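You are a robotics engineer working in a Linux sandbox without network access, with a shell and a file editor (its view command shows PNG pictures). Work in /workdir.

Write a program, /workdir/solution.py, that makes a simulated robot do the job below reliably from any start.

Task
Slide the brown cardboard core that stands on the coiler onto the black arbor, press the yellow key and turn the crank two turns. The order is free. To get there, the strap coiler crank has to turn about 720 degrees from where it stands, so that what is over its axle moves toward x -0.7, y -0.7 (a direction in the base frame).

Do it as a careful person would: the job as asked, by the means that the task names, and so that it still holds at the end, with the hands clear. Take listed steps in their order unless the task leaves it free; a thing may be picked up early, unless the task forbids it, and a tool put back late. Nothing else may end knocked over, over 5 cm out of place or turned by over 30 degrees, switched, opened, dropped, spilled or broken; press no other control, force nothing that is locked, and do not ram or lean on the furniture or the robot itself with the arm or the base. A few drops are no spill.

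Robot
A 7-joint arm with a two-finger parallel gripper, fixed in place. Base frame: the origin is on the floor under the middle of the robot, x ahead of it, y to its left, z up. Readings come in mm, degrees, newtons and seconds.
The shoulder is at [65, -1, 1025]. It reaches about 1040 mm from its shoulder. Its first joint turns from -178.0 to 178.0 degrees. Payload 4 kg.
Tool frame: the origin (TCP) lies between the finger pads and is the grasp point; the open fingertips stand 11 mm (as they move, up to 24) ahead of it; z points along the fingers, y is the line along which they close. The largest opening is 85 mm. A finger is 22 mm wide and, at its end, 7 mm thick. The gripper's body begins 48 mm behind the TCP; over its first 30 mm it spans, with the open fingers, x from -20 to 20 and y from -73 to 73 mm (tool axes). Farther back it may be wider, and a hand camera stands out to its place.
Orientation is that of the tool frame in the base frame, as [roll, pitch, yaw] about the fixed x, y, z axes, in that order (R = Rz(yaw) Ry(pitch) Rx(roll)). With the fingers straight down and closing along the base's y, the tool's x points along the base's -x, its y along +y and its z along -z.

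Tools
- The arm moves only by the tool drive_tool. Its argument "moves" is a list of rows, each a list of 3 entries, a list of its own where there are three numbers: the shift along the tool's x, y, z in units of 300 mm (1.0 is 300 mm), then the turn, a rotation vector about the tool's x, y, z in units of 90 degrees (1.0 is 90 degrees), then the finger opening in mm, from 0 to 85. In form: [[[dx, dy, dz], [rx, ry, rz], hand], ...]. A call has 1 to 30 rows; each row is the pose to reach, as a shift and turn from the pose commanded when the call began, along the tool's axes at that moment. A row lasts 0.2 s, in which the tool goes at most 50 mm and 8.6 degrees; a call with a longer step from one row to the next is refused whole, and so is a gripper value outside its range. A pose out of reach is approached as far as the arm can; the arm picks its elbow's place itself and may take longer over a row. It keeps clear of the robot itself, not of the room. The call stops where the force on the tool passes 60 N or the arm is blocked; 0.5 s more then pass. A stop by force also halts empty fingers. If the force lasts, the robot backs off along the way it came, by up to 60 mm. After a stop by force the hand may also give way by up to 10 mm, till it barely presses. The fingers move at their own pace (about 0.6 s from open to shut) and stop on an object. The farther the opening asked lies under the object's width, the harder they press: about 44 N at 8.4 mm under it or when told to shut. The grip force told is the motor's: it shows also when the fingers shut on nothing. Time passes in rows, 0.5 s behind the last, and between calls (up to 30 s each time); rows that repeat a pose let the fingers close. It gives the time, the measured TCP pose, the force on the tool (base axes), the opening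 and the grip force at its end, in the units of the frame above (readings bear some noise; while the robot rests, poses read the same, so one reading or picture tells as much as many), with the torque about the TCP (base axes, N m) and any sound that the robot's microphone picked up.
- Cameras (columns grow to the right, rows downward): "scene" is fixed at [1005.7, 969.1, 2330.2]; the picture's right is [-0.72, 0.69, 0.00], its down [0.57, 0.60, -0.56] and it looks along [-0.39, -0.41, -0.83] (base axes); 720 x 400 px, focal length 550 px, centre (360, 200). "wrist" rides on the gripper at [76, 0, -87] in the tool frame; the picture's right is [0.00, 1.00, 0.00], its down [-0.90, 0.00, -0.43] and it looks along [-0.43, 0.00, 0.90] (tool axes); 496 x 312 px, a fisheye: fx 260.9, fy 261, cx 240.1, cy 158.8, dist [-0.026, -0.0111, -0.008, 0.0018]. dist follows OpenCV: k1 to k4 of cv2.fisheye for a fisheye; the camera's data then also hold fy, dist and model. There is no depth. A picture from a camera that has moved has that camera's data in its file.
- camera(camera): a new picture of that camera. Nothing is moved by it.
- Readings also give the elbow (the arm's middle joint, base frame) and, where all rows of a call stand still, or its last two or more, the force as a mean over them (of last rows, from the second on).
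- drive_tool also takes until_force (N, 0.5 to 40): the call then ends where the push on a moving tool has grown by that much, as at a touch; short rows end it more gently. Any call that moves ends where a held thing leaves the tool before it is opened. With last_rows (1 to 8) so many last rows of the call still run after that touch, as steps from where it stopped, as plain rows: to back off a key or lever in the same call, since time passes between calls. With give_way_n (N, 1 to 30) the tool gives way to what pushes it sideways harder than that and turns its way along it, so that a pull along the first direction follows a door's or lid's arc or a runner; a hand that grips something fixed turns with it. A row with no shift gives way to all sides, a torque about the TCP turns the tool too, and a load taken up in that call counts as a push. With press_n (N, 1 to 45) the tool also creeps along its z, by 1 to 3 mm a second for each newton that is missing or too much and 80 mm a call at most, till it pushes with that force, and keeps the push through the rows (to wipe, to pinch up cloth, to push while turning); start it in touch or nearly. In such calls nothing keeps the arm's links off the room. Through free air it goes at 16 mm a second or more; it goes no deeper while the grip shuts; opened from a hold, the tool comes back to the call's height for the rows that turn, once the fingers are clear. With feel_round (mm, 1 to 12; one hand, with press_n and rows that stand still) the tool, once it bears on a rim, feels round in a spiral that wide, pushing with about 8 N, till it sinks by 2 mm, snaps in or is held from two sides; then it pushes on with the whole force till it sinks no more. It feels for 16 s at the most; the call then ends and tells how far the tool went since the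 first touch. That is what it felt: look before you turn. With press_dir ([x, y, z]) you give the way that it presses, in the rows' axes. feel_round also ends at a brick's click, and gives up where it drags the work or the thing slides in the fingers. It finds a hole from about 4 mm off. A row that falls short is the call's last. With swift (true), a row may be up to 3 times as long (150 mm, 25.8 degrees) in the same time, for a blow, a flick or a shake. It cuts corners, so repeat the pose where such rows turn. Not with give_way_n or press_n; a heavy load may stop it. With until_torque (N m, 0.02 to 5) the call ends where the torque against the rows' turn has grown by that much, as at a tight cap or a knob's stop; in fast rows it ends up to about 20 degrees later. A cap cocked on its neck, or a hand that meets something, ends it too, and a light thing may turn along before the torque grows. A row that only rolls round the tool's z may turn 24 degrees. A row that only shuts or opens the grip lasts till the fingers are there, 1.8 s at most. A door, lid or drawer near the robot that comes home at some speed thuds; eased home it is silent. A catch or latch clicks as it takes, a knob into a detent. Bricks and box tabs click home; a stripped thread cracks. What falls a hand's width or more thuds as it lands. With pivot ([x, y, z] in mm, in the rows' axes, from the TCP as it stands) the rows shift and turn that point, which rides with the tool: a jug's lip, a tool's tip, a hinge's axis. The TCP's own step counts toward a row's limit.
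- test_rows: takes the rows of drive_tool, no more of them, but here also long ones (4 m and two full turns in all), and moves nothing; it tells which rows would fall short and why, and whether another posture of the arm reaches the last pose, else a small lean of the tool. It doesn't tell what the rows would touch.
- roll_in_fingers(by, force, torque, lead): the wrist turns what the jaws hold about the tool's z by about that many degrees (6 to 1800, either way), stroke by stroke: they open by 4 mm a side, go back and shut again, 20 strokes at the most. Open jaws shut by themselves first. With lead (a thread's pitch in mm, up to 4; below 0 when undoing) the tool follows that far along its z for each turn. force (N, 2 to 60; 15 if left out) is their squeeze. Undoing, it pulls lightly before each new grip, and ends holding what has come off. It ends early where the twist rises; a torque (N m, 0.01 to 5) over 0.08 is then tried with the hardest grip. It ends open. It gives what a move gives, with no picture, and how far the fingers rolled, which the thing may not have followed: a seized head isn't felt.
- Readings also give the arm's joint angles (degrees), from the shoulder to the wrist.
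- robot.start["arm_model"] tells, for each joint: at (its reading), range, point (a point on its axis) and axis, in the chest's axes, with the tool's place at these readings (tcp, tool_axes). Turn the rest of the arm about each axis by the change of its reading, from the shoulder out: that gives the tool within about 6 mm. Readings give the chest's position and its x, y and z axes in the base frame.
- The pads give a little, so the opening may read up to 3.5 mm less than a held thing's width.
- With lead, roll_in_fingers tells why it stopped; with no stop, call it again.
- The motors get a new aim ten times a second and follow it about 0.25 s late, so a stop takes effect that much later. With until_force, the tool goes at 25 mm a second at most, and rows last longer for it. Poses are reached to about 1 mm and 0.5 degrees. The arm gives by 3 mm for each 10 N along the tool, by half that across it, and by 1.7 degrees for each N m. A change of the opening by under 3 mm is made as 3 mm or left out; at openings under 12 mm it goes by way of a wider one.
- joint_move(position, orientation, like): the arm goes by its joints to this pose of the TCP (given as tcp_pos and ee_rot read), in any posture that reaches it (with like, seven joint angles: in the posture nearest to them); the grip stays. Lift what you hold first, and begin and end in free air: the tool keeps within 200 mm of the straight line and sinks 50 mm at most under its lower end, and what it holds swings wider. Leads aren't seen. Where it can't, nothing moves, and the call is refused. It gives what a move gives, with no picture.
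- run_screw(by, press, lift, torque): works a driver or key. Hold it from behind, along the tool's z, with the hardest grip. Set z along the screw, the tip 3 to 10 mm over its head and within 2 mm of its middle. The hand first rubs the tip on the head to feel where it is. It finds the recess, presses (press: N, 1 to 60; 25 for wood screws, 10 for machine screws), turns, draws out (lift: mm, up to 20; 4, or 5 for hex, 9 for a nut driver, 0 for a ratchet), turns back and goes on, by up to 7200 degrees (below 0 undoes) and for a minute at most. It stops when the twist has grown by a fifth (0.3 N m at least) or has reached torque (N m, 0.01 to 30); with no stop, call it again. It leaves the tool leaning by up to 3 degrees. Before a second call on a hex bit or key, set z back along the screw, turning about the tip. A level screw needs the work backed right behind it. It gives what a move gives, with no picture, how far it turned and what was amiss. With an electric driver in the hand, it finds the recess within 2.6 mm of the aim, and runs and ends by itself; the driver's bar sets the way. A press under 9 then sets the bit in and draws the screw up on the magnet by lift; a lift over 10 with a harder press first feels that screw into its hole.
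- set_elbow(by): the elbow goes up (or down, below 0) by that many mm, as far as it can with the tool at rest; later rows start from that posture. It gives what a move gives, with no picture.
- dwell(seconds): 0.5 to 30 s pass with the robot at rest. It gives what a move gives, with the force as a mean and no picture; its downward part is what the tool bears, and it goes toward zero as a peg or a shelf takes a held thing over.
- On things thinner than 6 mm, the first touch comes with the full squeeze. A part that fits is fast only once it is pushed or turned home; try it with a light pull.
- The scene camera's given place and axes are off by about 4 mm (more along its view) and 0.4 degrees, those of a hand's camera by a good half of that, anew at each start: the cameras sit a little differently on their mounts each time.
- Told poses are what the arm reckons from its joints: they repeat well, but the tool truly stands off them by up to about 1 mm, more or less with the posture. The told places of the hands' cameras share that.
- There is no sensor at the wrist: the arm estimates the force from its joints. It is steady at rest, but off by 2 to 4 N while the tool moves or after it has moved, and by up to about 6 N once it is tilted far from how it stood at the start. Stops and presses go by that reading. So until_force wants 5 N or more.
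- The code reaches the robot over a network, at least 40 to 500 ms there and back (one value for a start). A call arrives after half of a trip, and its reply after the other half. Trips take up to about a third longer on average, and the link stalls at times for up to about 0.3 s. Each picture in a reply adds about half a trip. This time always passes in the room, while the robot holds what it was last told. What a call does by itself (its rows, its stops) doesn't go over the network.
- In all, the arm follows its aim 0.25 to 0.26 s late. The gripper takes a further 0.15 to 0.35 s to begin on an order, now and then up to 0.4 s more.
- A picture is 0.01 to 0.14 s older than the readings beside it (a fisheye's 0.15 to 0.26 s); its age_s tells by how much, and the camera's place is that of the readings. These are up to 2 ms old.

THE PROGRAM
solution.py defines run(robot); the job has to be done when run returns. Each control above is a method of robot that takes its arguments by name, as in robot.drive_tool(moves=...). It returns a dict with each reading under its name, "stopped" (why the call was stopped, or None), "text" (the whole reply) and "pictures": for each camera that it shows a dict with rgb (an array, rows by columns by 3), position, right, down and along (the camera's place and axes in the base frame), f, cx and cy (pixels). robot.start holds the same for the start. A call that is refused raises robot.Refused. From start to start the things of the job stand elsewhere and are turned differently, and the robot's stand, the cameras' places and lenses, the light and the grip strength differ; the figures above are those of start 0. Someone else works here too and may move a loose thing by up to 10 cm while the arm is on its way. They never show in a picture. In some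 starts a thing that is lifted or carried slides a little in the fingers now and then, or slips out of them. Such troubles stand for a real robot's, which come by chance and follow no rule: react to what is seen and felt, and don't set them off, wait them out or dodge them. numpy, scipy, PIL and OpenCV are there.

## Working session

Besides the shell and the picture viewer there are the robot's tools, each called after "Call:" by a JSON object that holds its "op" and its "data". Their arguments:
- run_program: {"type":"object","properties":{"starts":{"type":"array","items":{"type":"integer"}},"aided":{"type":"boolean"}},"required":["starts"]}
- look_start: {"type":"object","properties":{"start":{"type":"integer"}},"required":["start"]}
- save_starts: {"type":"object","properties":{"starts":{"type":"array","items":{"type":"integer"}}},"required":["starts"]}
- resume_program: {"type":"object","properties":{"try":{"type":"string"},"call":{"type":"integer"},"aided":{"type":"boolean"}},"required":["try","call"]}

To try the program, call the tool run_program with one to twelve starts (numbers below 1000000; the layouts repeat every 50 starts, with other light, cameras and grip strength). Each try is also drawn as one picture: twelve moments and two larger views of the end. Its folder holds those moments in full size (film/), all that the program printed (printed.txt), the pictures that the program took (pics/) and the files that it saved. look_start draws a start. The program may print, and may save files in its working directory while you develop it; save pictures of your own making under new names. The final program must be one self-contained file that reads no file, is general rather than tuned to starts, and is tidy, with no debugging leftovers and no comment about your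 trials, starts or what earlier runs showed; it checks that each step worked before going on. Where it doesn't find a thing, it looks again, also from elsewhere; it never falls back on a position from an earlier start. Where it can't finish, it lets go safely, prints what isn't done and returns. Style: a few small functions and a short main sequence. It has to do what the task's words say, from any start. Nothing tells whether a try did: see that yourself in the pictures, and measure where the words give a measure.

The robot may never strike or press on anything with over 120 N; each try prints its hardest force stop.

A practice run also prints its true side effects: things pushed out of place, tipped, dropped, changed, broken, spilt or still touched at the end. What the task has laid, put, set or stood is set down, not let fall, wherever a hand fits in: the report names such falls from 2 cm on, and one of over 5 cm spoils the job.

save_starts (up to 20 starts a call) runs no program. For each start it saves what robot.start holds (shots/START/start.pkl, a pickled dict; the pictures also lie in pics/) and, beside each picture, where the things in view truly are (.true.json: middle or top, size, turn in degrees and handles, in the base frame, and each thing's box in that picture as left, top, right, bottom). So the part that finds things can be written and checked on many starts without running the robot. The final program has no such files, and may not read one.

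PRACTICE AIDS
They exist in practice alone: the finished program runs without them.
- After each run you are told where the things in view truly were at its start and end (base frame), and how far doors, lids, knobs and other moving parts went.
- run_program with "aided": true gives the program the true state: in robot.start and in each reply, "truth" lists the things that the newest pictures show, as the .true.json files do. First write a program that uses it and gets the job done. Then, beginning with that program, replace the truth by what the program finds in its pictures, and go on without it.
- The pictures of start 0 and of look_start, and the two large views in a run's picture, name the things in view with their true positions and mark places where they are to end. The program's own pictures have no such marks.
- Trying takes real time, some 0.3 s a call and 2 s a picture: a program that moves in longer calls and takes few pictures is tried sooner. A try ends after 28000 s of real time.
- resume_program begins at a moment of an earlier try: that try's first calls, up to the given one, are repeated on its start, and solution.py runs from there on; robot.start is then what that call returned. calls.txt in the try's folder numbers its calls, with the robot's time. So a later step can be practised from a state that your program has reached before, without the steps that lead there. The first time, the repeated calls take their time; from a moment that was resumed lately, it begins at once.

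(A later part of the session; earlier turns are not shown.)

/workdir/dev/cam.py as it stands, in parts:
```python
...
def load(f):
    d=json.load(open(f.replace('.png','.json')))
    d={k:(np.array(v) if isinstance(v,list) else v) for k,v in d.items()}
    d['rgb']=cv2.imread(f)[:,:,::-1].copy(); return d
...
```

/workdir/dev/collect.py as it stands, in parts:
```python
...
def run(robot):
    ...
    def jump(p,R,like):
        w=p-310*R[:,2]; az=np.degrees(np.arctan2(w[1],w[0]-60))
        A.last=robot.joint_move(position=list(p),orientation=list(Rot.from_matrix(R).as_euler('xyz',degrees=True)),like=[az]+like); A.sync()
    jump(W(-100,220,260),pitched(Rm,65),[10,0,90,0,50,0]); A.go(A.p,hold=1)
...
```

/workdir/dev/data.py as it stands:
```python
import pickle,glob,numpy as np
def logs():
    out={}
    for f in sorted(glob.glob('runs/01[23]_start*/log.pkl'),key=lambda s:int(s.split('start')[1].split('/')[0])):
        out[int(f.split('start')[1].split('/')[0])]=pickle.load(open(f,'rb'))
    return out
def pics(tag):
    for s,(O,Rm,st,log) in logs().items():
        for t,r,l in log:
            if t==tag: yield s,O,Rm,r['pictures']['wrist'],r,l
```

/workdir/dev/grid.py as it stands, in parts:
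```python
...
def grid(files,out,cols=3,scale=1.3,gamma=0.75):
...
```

View /workdir/pics/t_over.png

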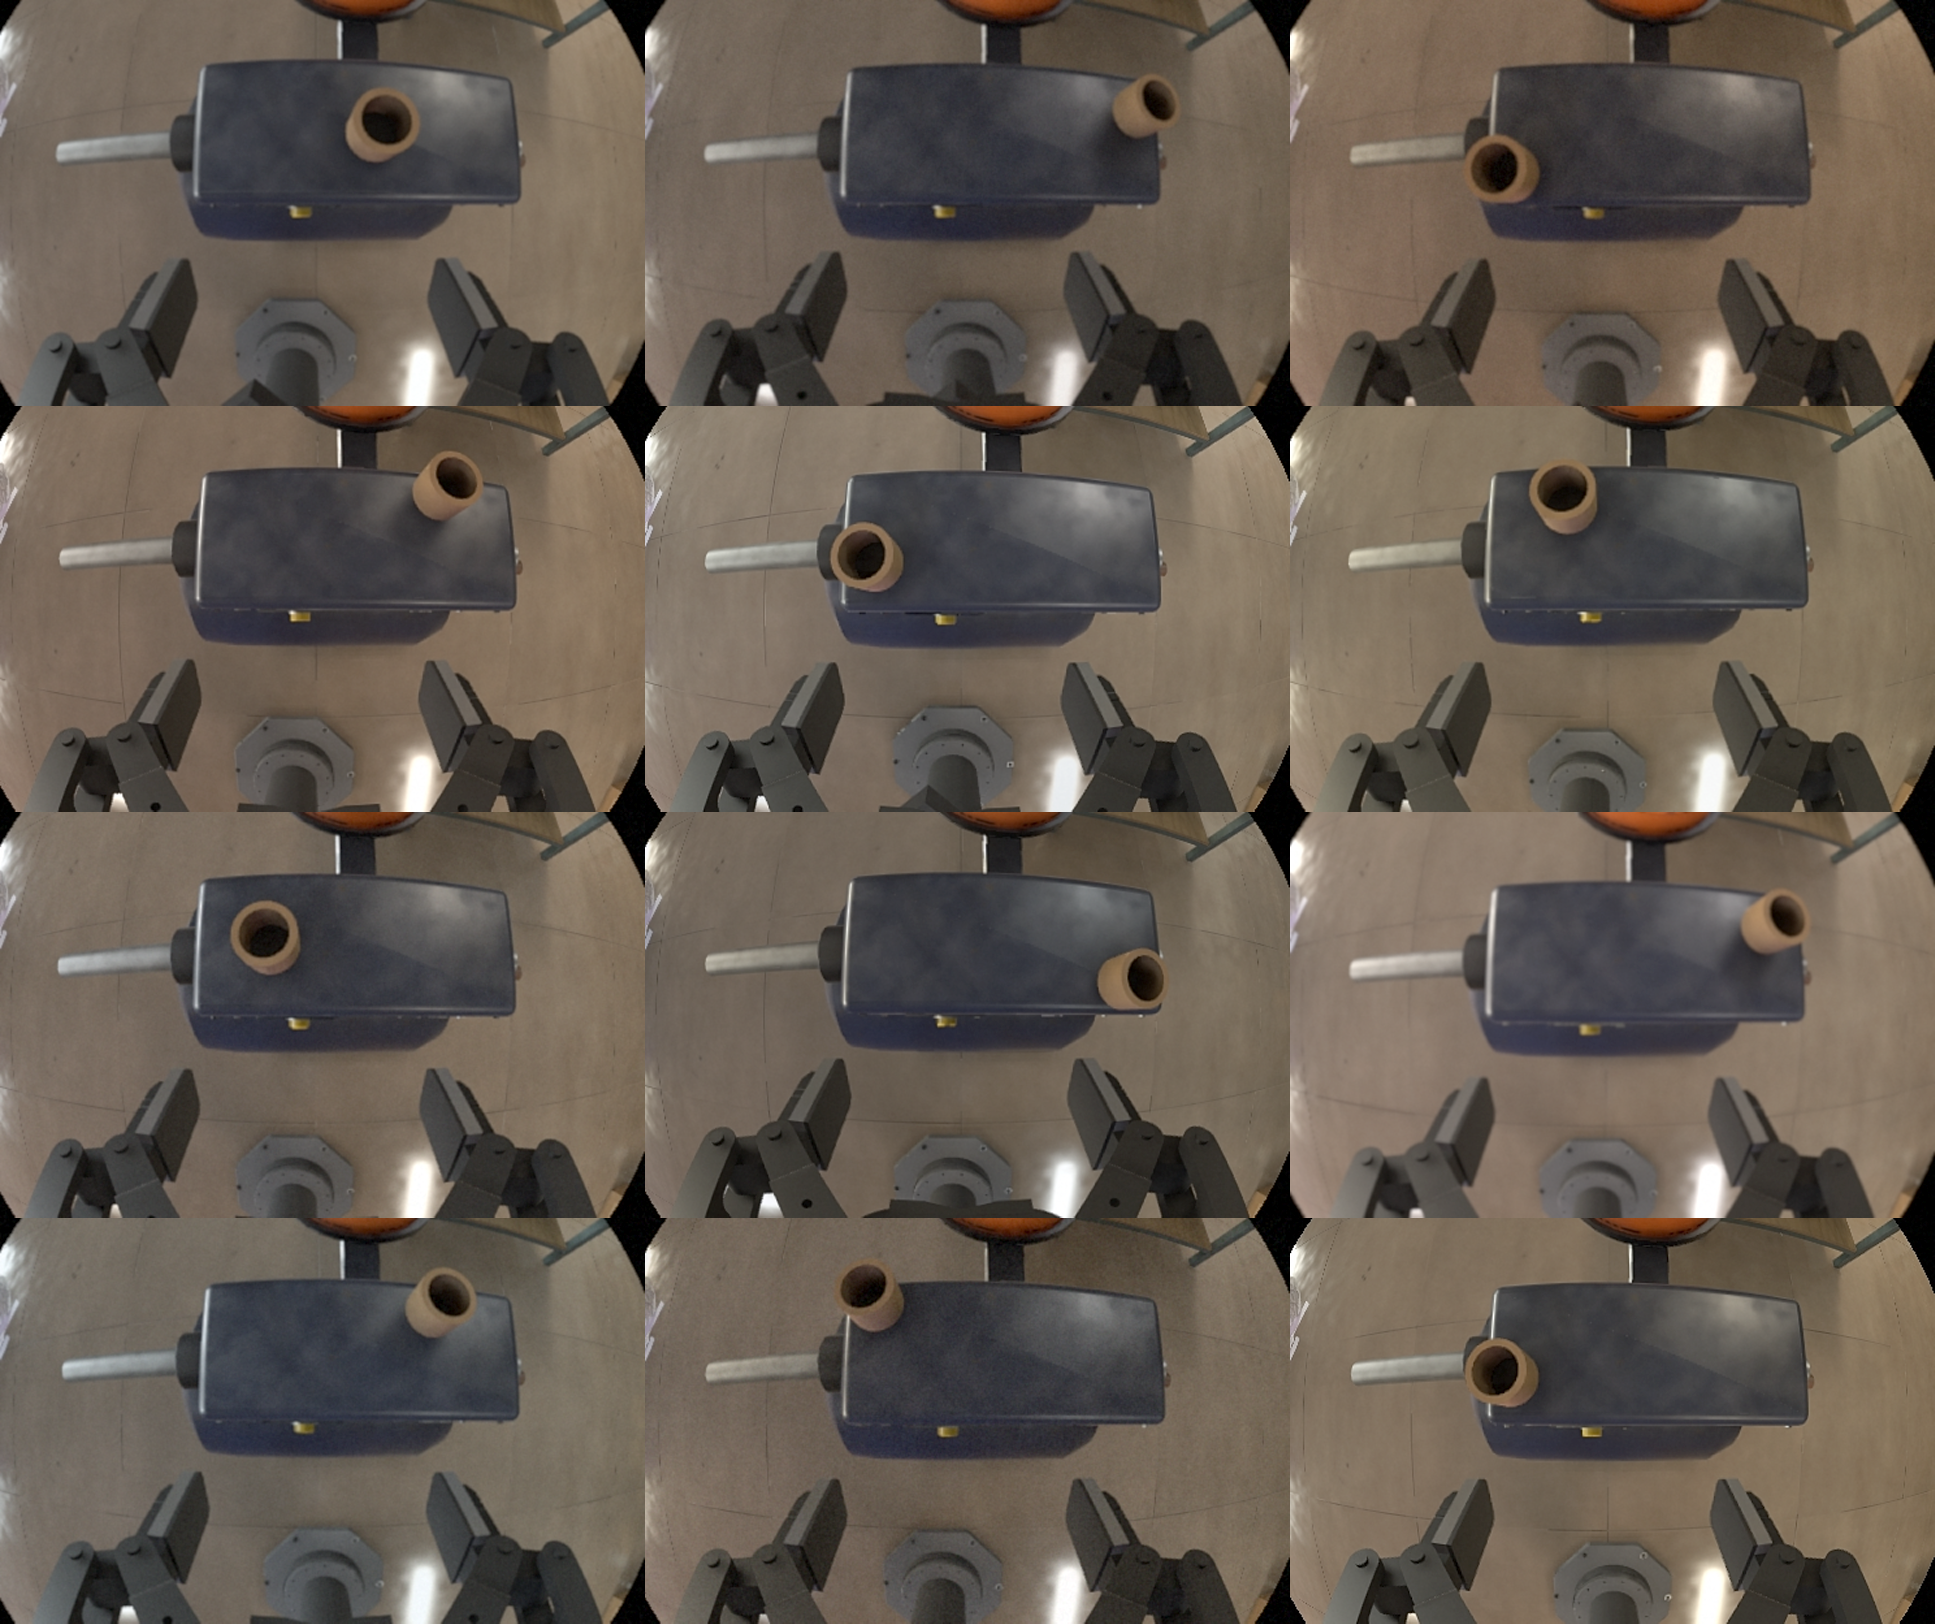

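```bash
cd /workdir; python3 - <<'E'
import sys; sys.path.insert(0,'dev')
from data import *; from grid import grid
L=logs()
ims=[]
for s in [0,14,25]:
    O,Rm,st,log=L[s]
    d={t:r['pictures']['wrist']['rgb'][:,:,::-1].copy() for t,r,l in log}
    ims+=[d[t] for t in ['pre','lift','ins0','ins','enter','in','back','prekey','crank']]
ims=[ims[j*9+i] for i in range(9) for j in range(3)]
grid(ims[:15],'pics/t_a.png',3,1.2);grid(ims[15:],'pics/t_b.png',3,1.2)
ims=[]
for s in range(0,50,5):
    st=pickle.load(open(f'shots/{s}/start.pkl','rb'))
    ims+=[st['pictures'][c]['rgb'][:,:,::-1].copy() for c in ['wrist']]
for s in range(1,50,25):
    st=pickle.load(open(f'shots/{s}/start.pkl','rb'))
    ims+=[st['pictures'][c]['rgb'][:,:,::-1].copy() for c in ['wrist']]
grid(ims,'pics/t_c.png',3,1.2)
E
```

```text
(no output)
```

View /workdir/pics/t_a.png

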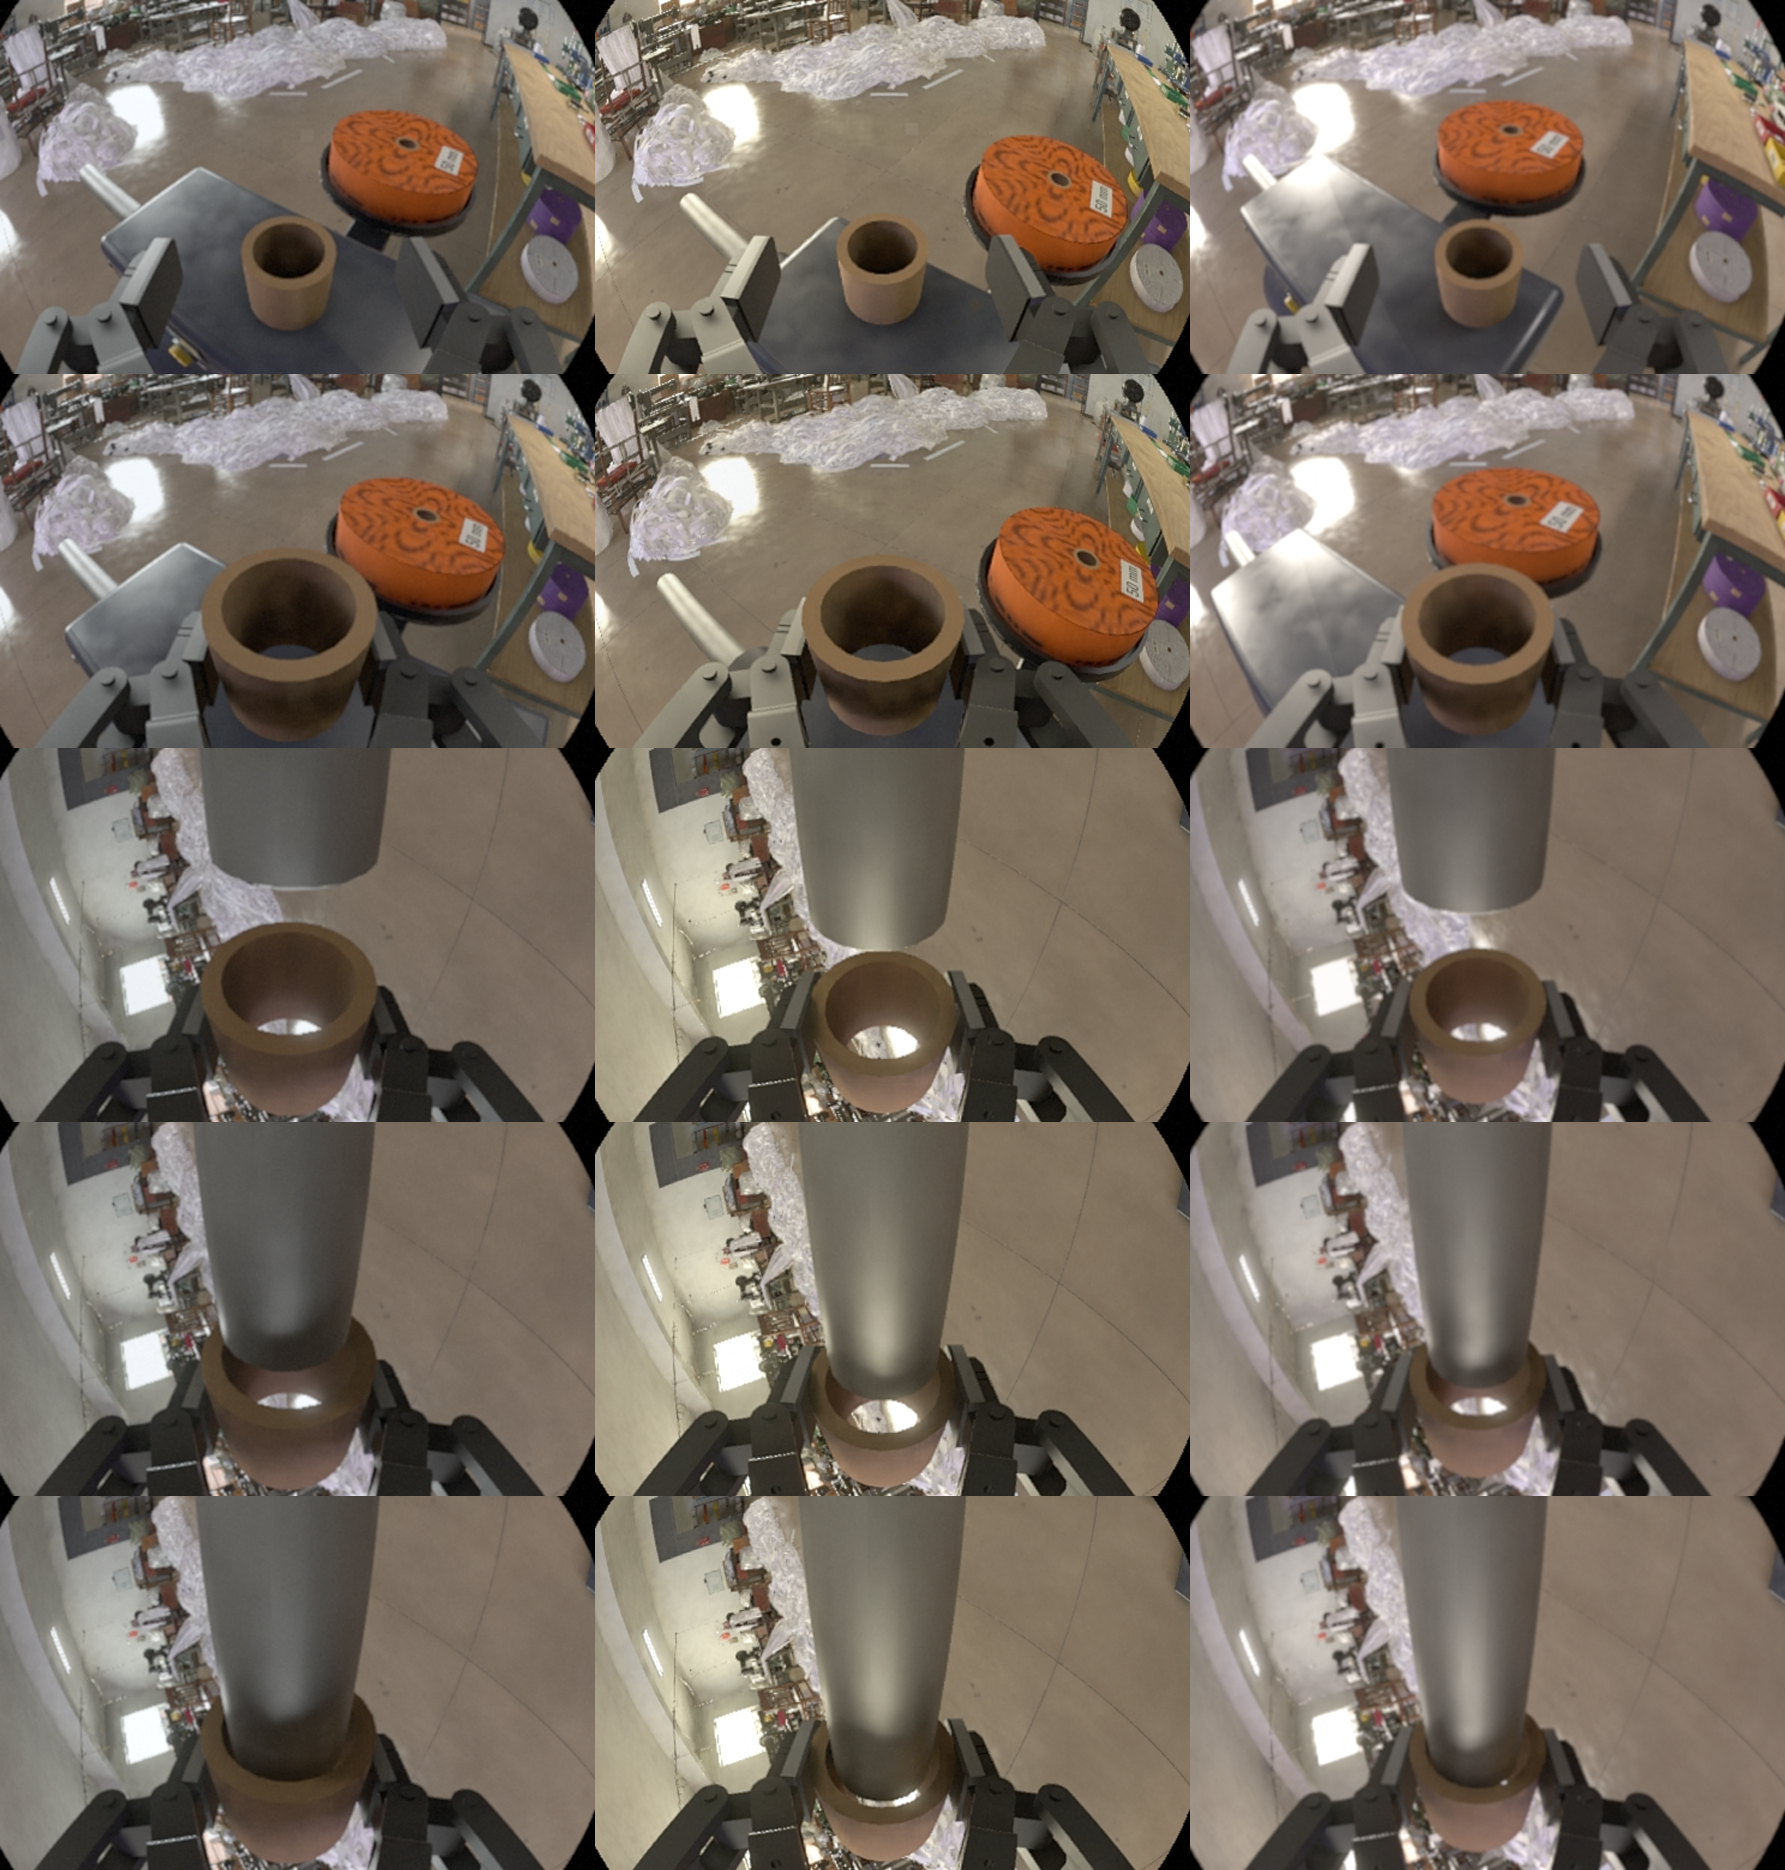

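View /workdir/pics/t_b.png

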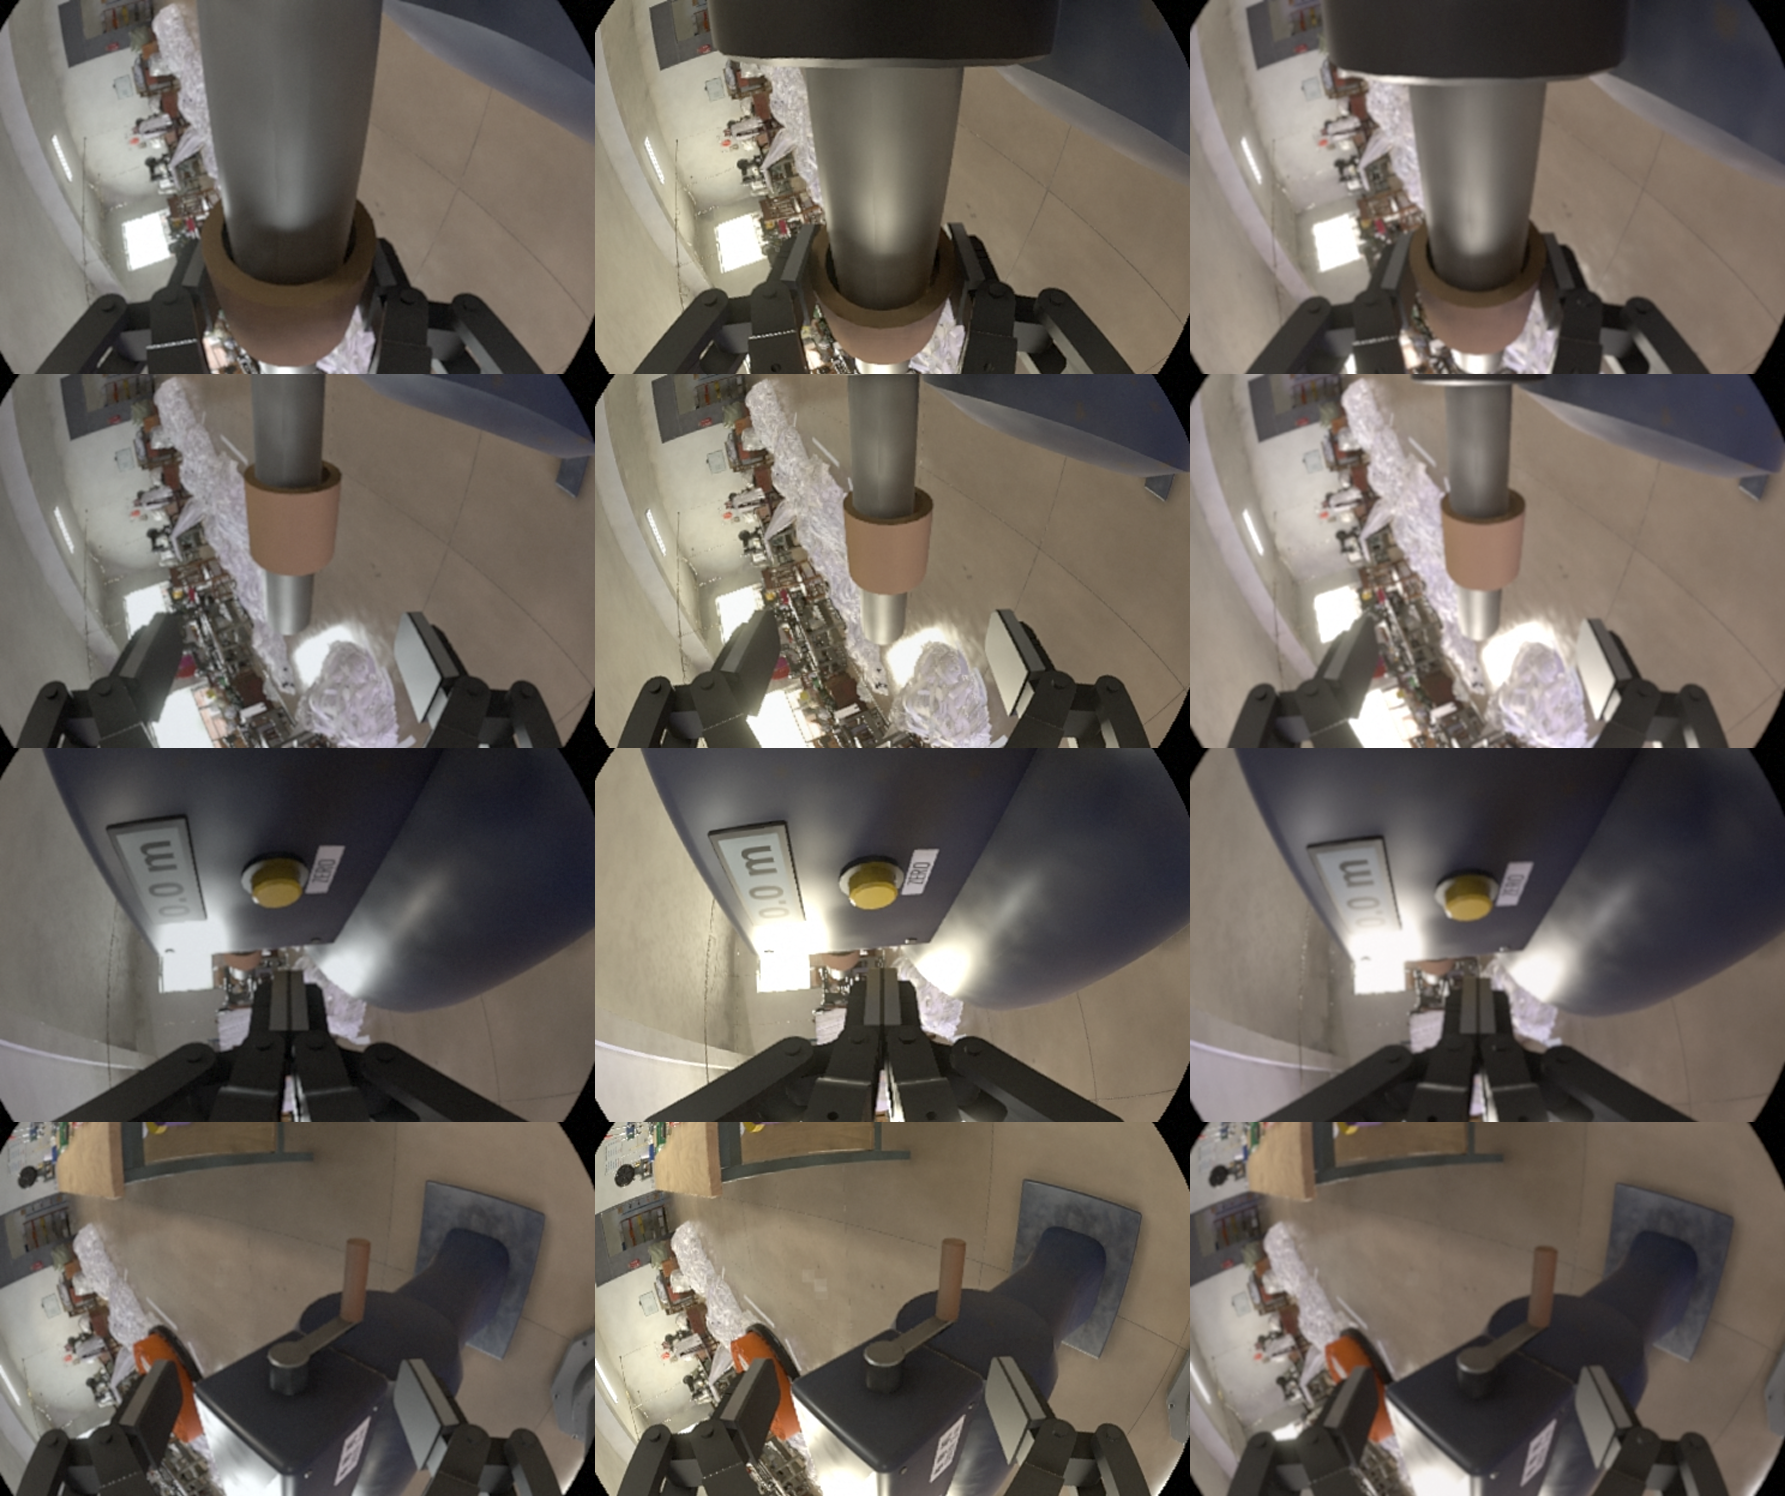

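View /workdir/pics/t_c.png

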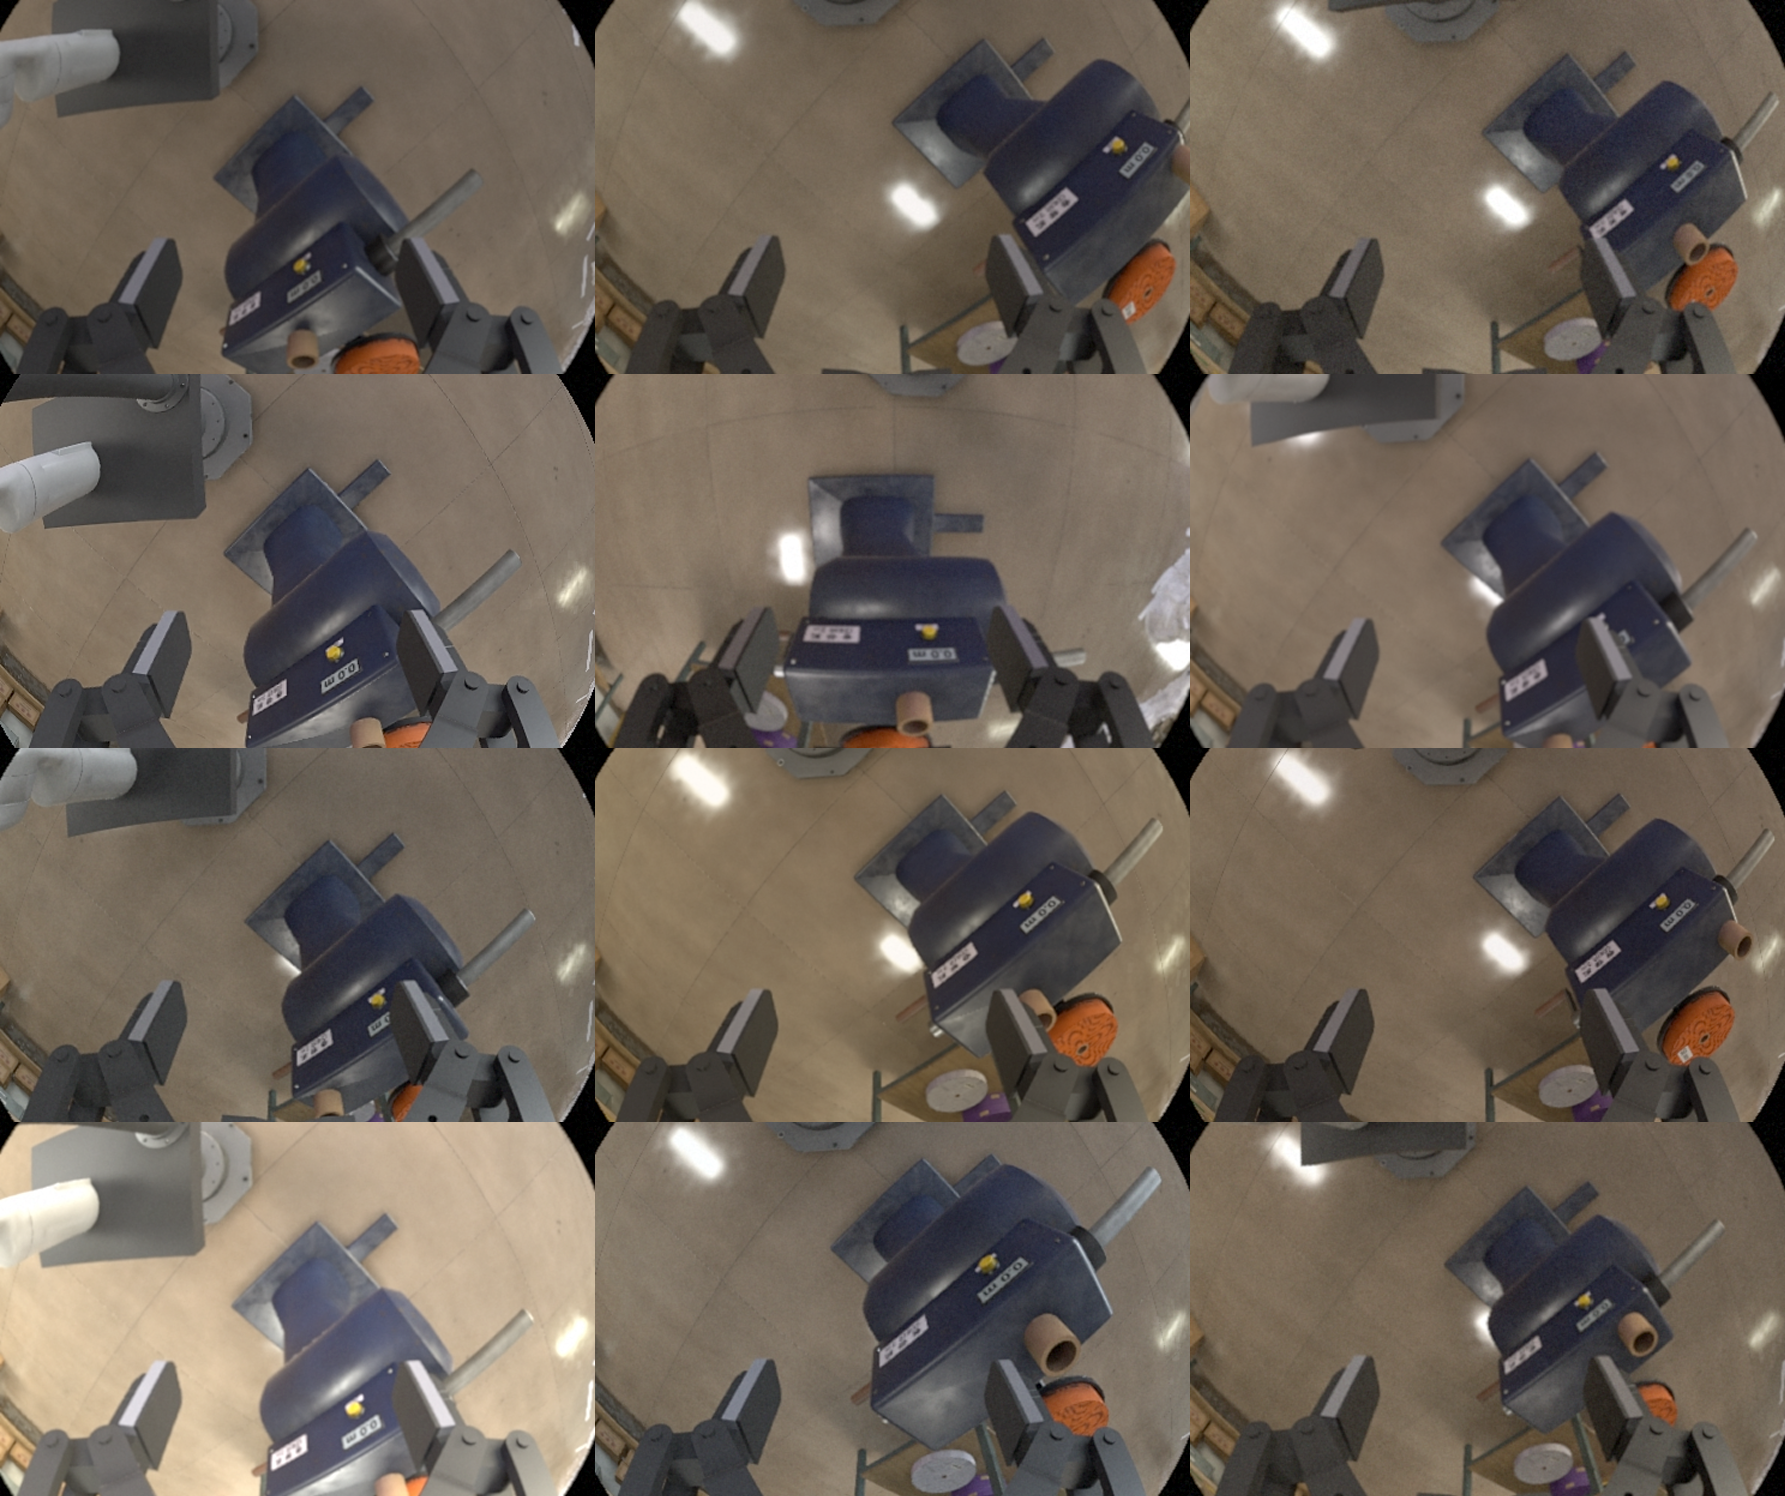

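```bash
cd /workdir; cat > dev/vis.py <<'E'
import cv2
import numpy as np
from scipy import ndimage
from scipy.spatial.transform import Rotation

X, Y, Z = np.eye(3)
AXLE_HEIGHT = 840
HEAD_MIDDLE, HEAD_HALF, HEAD_ROUND = np.array([0, 167, 0]), np.array([70, 165, 70]), 8
KEY = np.array([-83, 232, -15])
ARBOR_TIP, ARBOR_RADIUS = 562, 17
CORE_OUTER, CORE_INNER, CORE_HALF = 26, 20, 25
CRANK_RADIUS = 95


def unit(v):
    return v / np.linalg.norm(v, axis=-1, keepdims=True)


def turn(axis, degrees):
    return Rotation.from_rotvec(np.multiply(axis, degrees), degrees=True).as_matrix()


def project(pic, points):
    q = (points - pic['position']) @ np.column_stack([pic['right'], pic['down'], pic['along']])
    if 'dist' in pic:
        r = np.hypot(q[..., :1], q[..., 1:2]) + 1e-9
        angle = np.minimum(np.arctan2(r, q[..., 2:]), 1.4)
        scale = angle * np.polyval([*pic['dist'][::-1], 1], angle ** 2) / r
    else:
        scale = 1 / np.maximum(q[..., 2:], 1)
    return q[..., :2] * scale * [pic['f'], pic.get('fy', pic['f'])] + [pic['cx'], pic['cy']]


def sample(image, uv, mode='constant'):
    if image.ndim == 3:
        return np.stack([sample(image[..., c], uv, mode) for c in range(3)], -1)
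    return ndimage.map_coordinates(image, [uv[..., 1], uv[..., 0]], order=1, mode=mode)


def rim(centre, axis, radius, count=36):
    u = unit(np.cross(axis, [0.3, 0.5, 0.8]))
    angles = np.linspace(0, 2 * np.pi, count, endpoint=False)[:, None]
    out = np.cos(angles) * u + np.sin(angles) * np.cross(axis, u)
    return np.stack([centre + radius * out, np.cross(axis, out)], 1)


def line(a, b, count):
    points = np.linspace(a, b, 2 * count + 1)[1::2]
    return np.stack([points, np.tile(unit(np.subtract(b, a)), (count, 1))], 1)


def flanks(a, b, radius, eye, count):
    axis = unit(np.subtract(b, a))
    sight = eye - a - np.dot(eye - a, axis) * axis
    near = min(radius / np.linalg.norm(sight), 1)
    side = np.sqrt(1 - near ** 2) * np.cross(axis, unit(sight))
    return np.concatenate([line(a + off, b + off, count) for off in radius * (near * unit(sight) + [side, -side])])


def in_rod(points, a, b, outer, inner=-1):
    axis = unit(np.subtract(b, a))
    along = (points - a) @ axis
    radial = np.linalg.norm(points - a - along[..., None] * axis, axis=-1)
    return (along > 0.3) & (along < np.linalg.norm(np.subtract(b, a)) - 0.3) & (radial < outer - 0.3) & (radial > inner + 0.3)


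def in_head(points):
    return np.linalg.norm(np.maximum(abs(points - HEAD_MIDDLE) - HEAD_HALF + HEAD_ROUND, 0), axis=-1) < HEAD_ROUND - 0.3


def in_sight(points, eye, solid):
    steps = np.linspace(0, 1, 80)[:, None] ** 2
    return ~solid(points[:, None] + steps * (eye - points)[:, None]).any(1)


def edge_evidence(lab, uv, normal, reach, blur):
    offsets = np.arange(-4 * reach, 4 * reach + 1)[:, None, None] / 4
    tangent = normal[:, ::-1] * [1, -1]
    strip = uv[:, None, None] + offsets * normal[:, None, None] + np.arange(-2, 3)[:, None] * tangent[:, None, None]
    colour = sample(lab, strip, 'nearest').mean(2)
    slope = 4 * np.linalg.norm(ndimage.gaussian_filter1d(colour, 4, axis=1, order=1, mode='nearest'), axis=-1)
    peaks = (slope >= ndimage.maximum_filter1d(slope, 7, axis=1)) * slope ** 2 / (slope ** 2 + S0 ** 2)
    lag = np.arange(-int(12 * blur), int(12 * blur) + 1)[None] / 4
    return np.exp(ndimage.grey_dilation(np.log(peaks + 1e-3), structure=-0.5 * (lag / blur) ** 2))
S0=1.5

def maximise(score, spread, rounds=14, count=800):
    rng = np.random.default_rng(0)
    mean, cov = np.zeros(len(spread)), np.diag(np.square(spread))
    for _ in range(rounds):
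        tries = rng.multivariate_normal(mean, cov, count)
        best = tries[np.argsort(-score(tries))[:count // 16]]
        cov = (best - mean).T @ (best - mean) / len(best)
        mean = best.mean(0)
    return mean


def fit(pic, outline, solid, place, guess, spread, hand=None, blurs=(4, 2, 1, 0.7), dbg=None):
    lab = cv2.cvtColor(pic['rgb'].astype(np.float32) / 255, cv2.COLOR_RGB2Lab) * np.float32([1,1.5,1.5])
    params, spread = np.array(guess, float), np.array(spread, float)
    for k, blur in enumerate(blurs):
        origin, axes = place(params)
        eye = (pic['position'] - origin) @ axes
        edges = outline(eye)
        edges = edges[in_sight(edges[:, 0], eye, solid)]
        if hand is not None:
            edges = edges[in_sight(origin + edges[:, 0] @ axes.T, np.array(pic['position']), hand)]
        def pixels(p, step=0):
            origin, axes = place(p)
            return project(pic, origin + (edges[:, 0] + step * edges[:, 1]) @ axes.T)
        uv = pixels(params)
        edges = edges[((uv > 4) & (uv < np.array(lab.shape[1::-1]) - 5)).all(1)]
        if len(edges) < 12:
            return params, 0.0
        uv = pixels(params)
        normal = unit(pixels(params, 0.1) - uv)[:, ::-1] * [1, -1]
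        gain = np.array([((pixels(params + 0.01 * e) - uv) * normal).sum(1) * 100 for e in np.eye(len(params))])
        reach = int(np.clip(2.5 * np.linalg.norm(gain.T * spread, axis=1).max() / 2 ** k, 8, 60))
        evidence = edge_evidence(lab, uv, normal, reach, blur)
        def support(steps):
            at = np.clip(np.rint(4 * (steps @ gain + reach)).astype(int), 0, 8 * reach)
            return evidence[np.arange(len(uv)), at]
        def score(steps):
            return support(steps).sum(-1) - 0.5 * (((params + steps - guess) / spread) ** 2).sum(-1)
        step = maximise(score, spread / 2 ** k)
        params = params + step
    if dbg is not None: dbg.append((pixels(params), support(step)))
    return params, support(step).mean()


def tube_outline(eye):
    ends = CORE_HALF * np.array([Z, -Z])
    return np.concatenate([rim(end, Z, r) for end in ends for r in (CORE_OUTER, CORE_INNER)] + [flanks(*ends, CORE_OUTER, eye, 8)])


def in_tube(points):
    return in_rod(points, -CORE_HALF * Z, CORE_HALF * Z, CORE_OUTER, CORE_INNER)


def arbor_outline(eye):
    return np.concatenate([flanks(362 * Y, ARBOR_TIP * Y, ARBOR_RADIUS, eye, 60), rim(ARBOR_TIP * Y, Y, ARBOR_RADIUS)])


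RODS = [(332 * Y, 362 * Y, 35), (362 * Y, ARBOR_TIP * Y, ARBOR_RADIUS), (KEY + 13 * X, KEY, 11)]


def coiler_outline(eye):
    edges = []
    for a, b, radius in RODS:
        edges += [flanks(a, b, radius, eye, 1 + int(np.linalg.norm(b - a) / 10)), rim(b, unit(b - a), radius, 16)]
    inner = HEAD_HALF - HEAD_ROUND
    for k in range(3):
        for signs in [(1, 1, 1), (1, 1, -1), (1, -1, 1), (1, -1, -1)]:
            corner = HEAD_MIDDLE + np.roll(signs, k) * inner
            edges.append(flanks(corner, corner - 2 * inner * np.eye(3)[k], HEAD_ROUND, eye, inner[k] // 4))
    return np.concatenate(edges)


def in_coiler(points):
    return in_head(points) | np.any([in_rod(points, *rod) for rod in RODS], 0)


def hand_solid(p, R, width):
    def inside(points):
        x, y, z = np.moveaxis((points - p) @ R, -1, 0)
        beside = abs(y) - width / 2
        return (abs(x) < 14) & (beside > 0.5) & (beside < np.clip(25 - z, 12, 70)) & (z < 26 - width / 7) & (z > -120)
    return inside
E
cat > dev/t1.py <<'E'
import sys,time; sys.path.insert(0,'dev')
from data import *; from grid import grid; from vis import *
from scipy.spatial.transform import Rotation as Rot
def pose(l): return np.array(l['tcp_pos']),Rot.from_euler('xyz',l['ee_rot'],degrees=True).as_matrix()
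def draw(pic,dbg,s=2):
    im=cv2.resize((255*(pic['rgb'][:,:,::-1]/255.)**.75).astype(np.uint8),None,fx=s,fy=s,interpolation=cv2.INTER_CUBIC)
    for uv,q in dbg:
        for (u,v),w in zip(uv,q): cv2.circle(im,(int(((u+.5)*s-.5)*16),int(((v+.5)*s-.5)*16)),20,(0,int(255*w),int(255*(1-w))),-1,cv2.LINE_AA,4)
    return im
if __name__=='__main__':
  rng=np.random.default_rng(1); ims=[]
  for s,O,Rm,pic,r,l in pics(sys.argv[1]):
    yaw=np.degrees(np.arctan2(Rm[1,0],Rm[0,0])); t=np.array([O[0],O[1],yaw]); out=[]
    for k in range(3):
        dbg=[]; t0=time.time()
        p,q=fit(pic,coiler_outline,in_coiler,lambda p:(np.array([p[0],p[1],840]),turn(Z,p[2])),t+rng.normal(size=3)*[10,10,2],[15,15,4],hand_solid(*pose(l),l['gripper_width']),dbg=dbg)
        e=Rm.T@(np.array([p[0],p[1],840])-O); out.append('%5.1f %5.1f %5.2f q%.2f'%(e[0],e[1],p[2]-yaw,q))
    print(s,' | '.join(out),round(time.time()-t0,2)); ims.append(draw(pic,dbg))
  grid(ims[:4],'pics/g.png',2,1,1)
E
python3 dev/t1.py over
```

```text
0   1.6   1.2  0.02 q0.53 |   1.9   1.4  0.05 q0.53 |   2.0   1.0  0.10 q0.53 0.26
4  -4.6  -7.0 -0.59 q0.35 |  -3.9  -2.2 -0.57 q0.39 |  -4.2  -2.0 -0.58 q0.39 0.29
9  -1.3  -2.0  0.50 q0.47 |  -1.2  -1.7  0.51 q0.47 |  -1.2  -1.9  0.53 q0.47 0.23
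11   1.6   6.2  0.64 q0.41 |   1.4  -0.8  0.63 q0.41 |   1.5  -0.3  0.57 q0.41 0.27
12  -5.0   7.2 -0.13 q0.43 |  -4.9   7.0 -0.14 q0.43 |  -4.9   7.3 -0.12 q0.44 0.22
14   2.6   3.5  0.55 q0.50 |   3.0   3.7  0.60 q0.50 |   2.9   3.5  0.58 q0.50 0.24
18  -1.6  -0.8 -0.25 q0.46 |  -1.5  -0.9 -0.25 q0.46 |  -1.2  -1.0 -0.15 q0.46 0.26
21   5.6  -3.9  0.62 q0.44 |   5.3  -4.1  0.61 q0.43 |   5.5  -4.1  0.63 q0.44 0.28
25  -6.9  -1.6 -0.03 q0.41 |  -7.2  -1.9 -0.11 q0.41 |  -6.7  -1.8 -0.01 q0.41 0.23
36   2.1   1.4  0.63 q0.37 |   2.1   1.5  0.63 q0.39 |   2.4   1.4  0.68 q0.39 0.21
47  -1.9   2.2  0.39 q0.45 |  -2.0   2.0  0.37 q0.44 |  -1.6   2.2  0.42 q0.45 0.25
55  -1.2   3.1  0.50 q0.45 |  -1.3   3.6  0.48 q0.45 |  -1.3   3.1  0.52 q0.45 0.26
```

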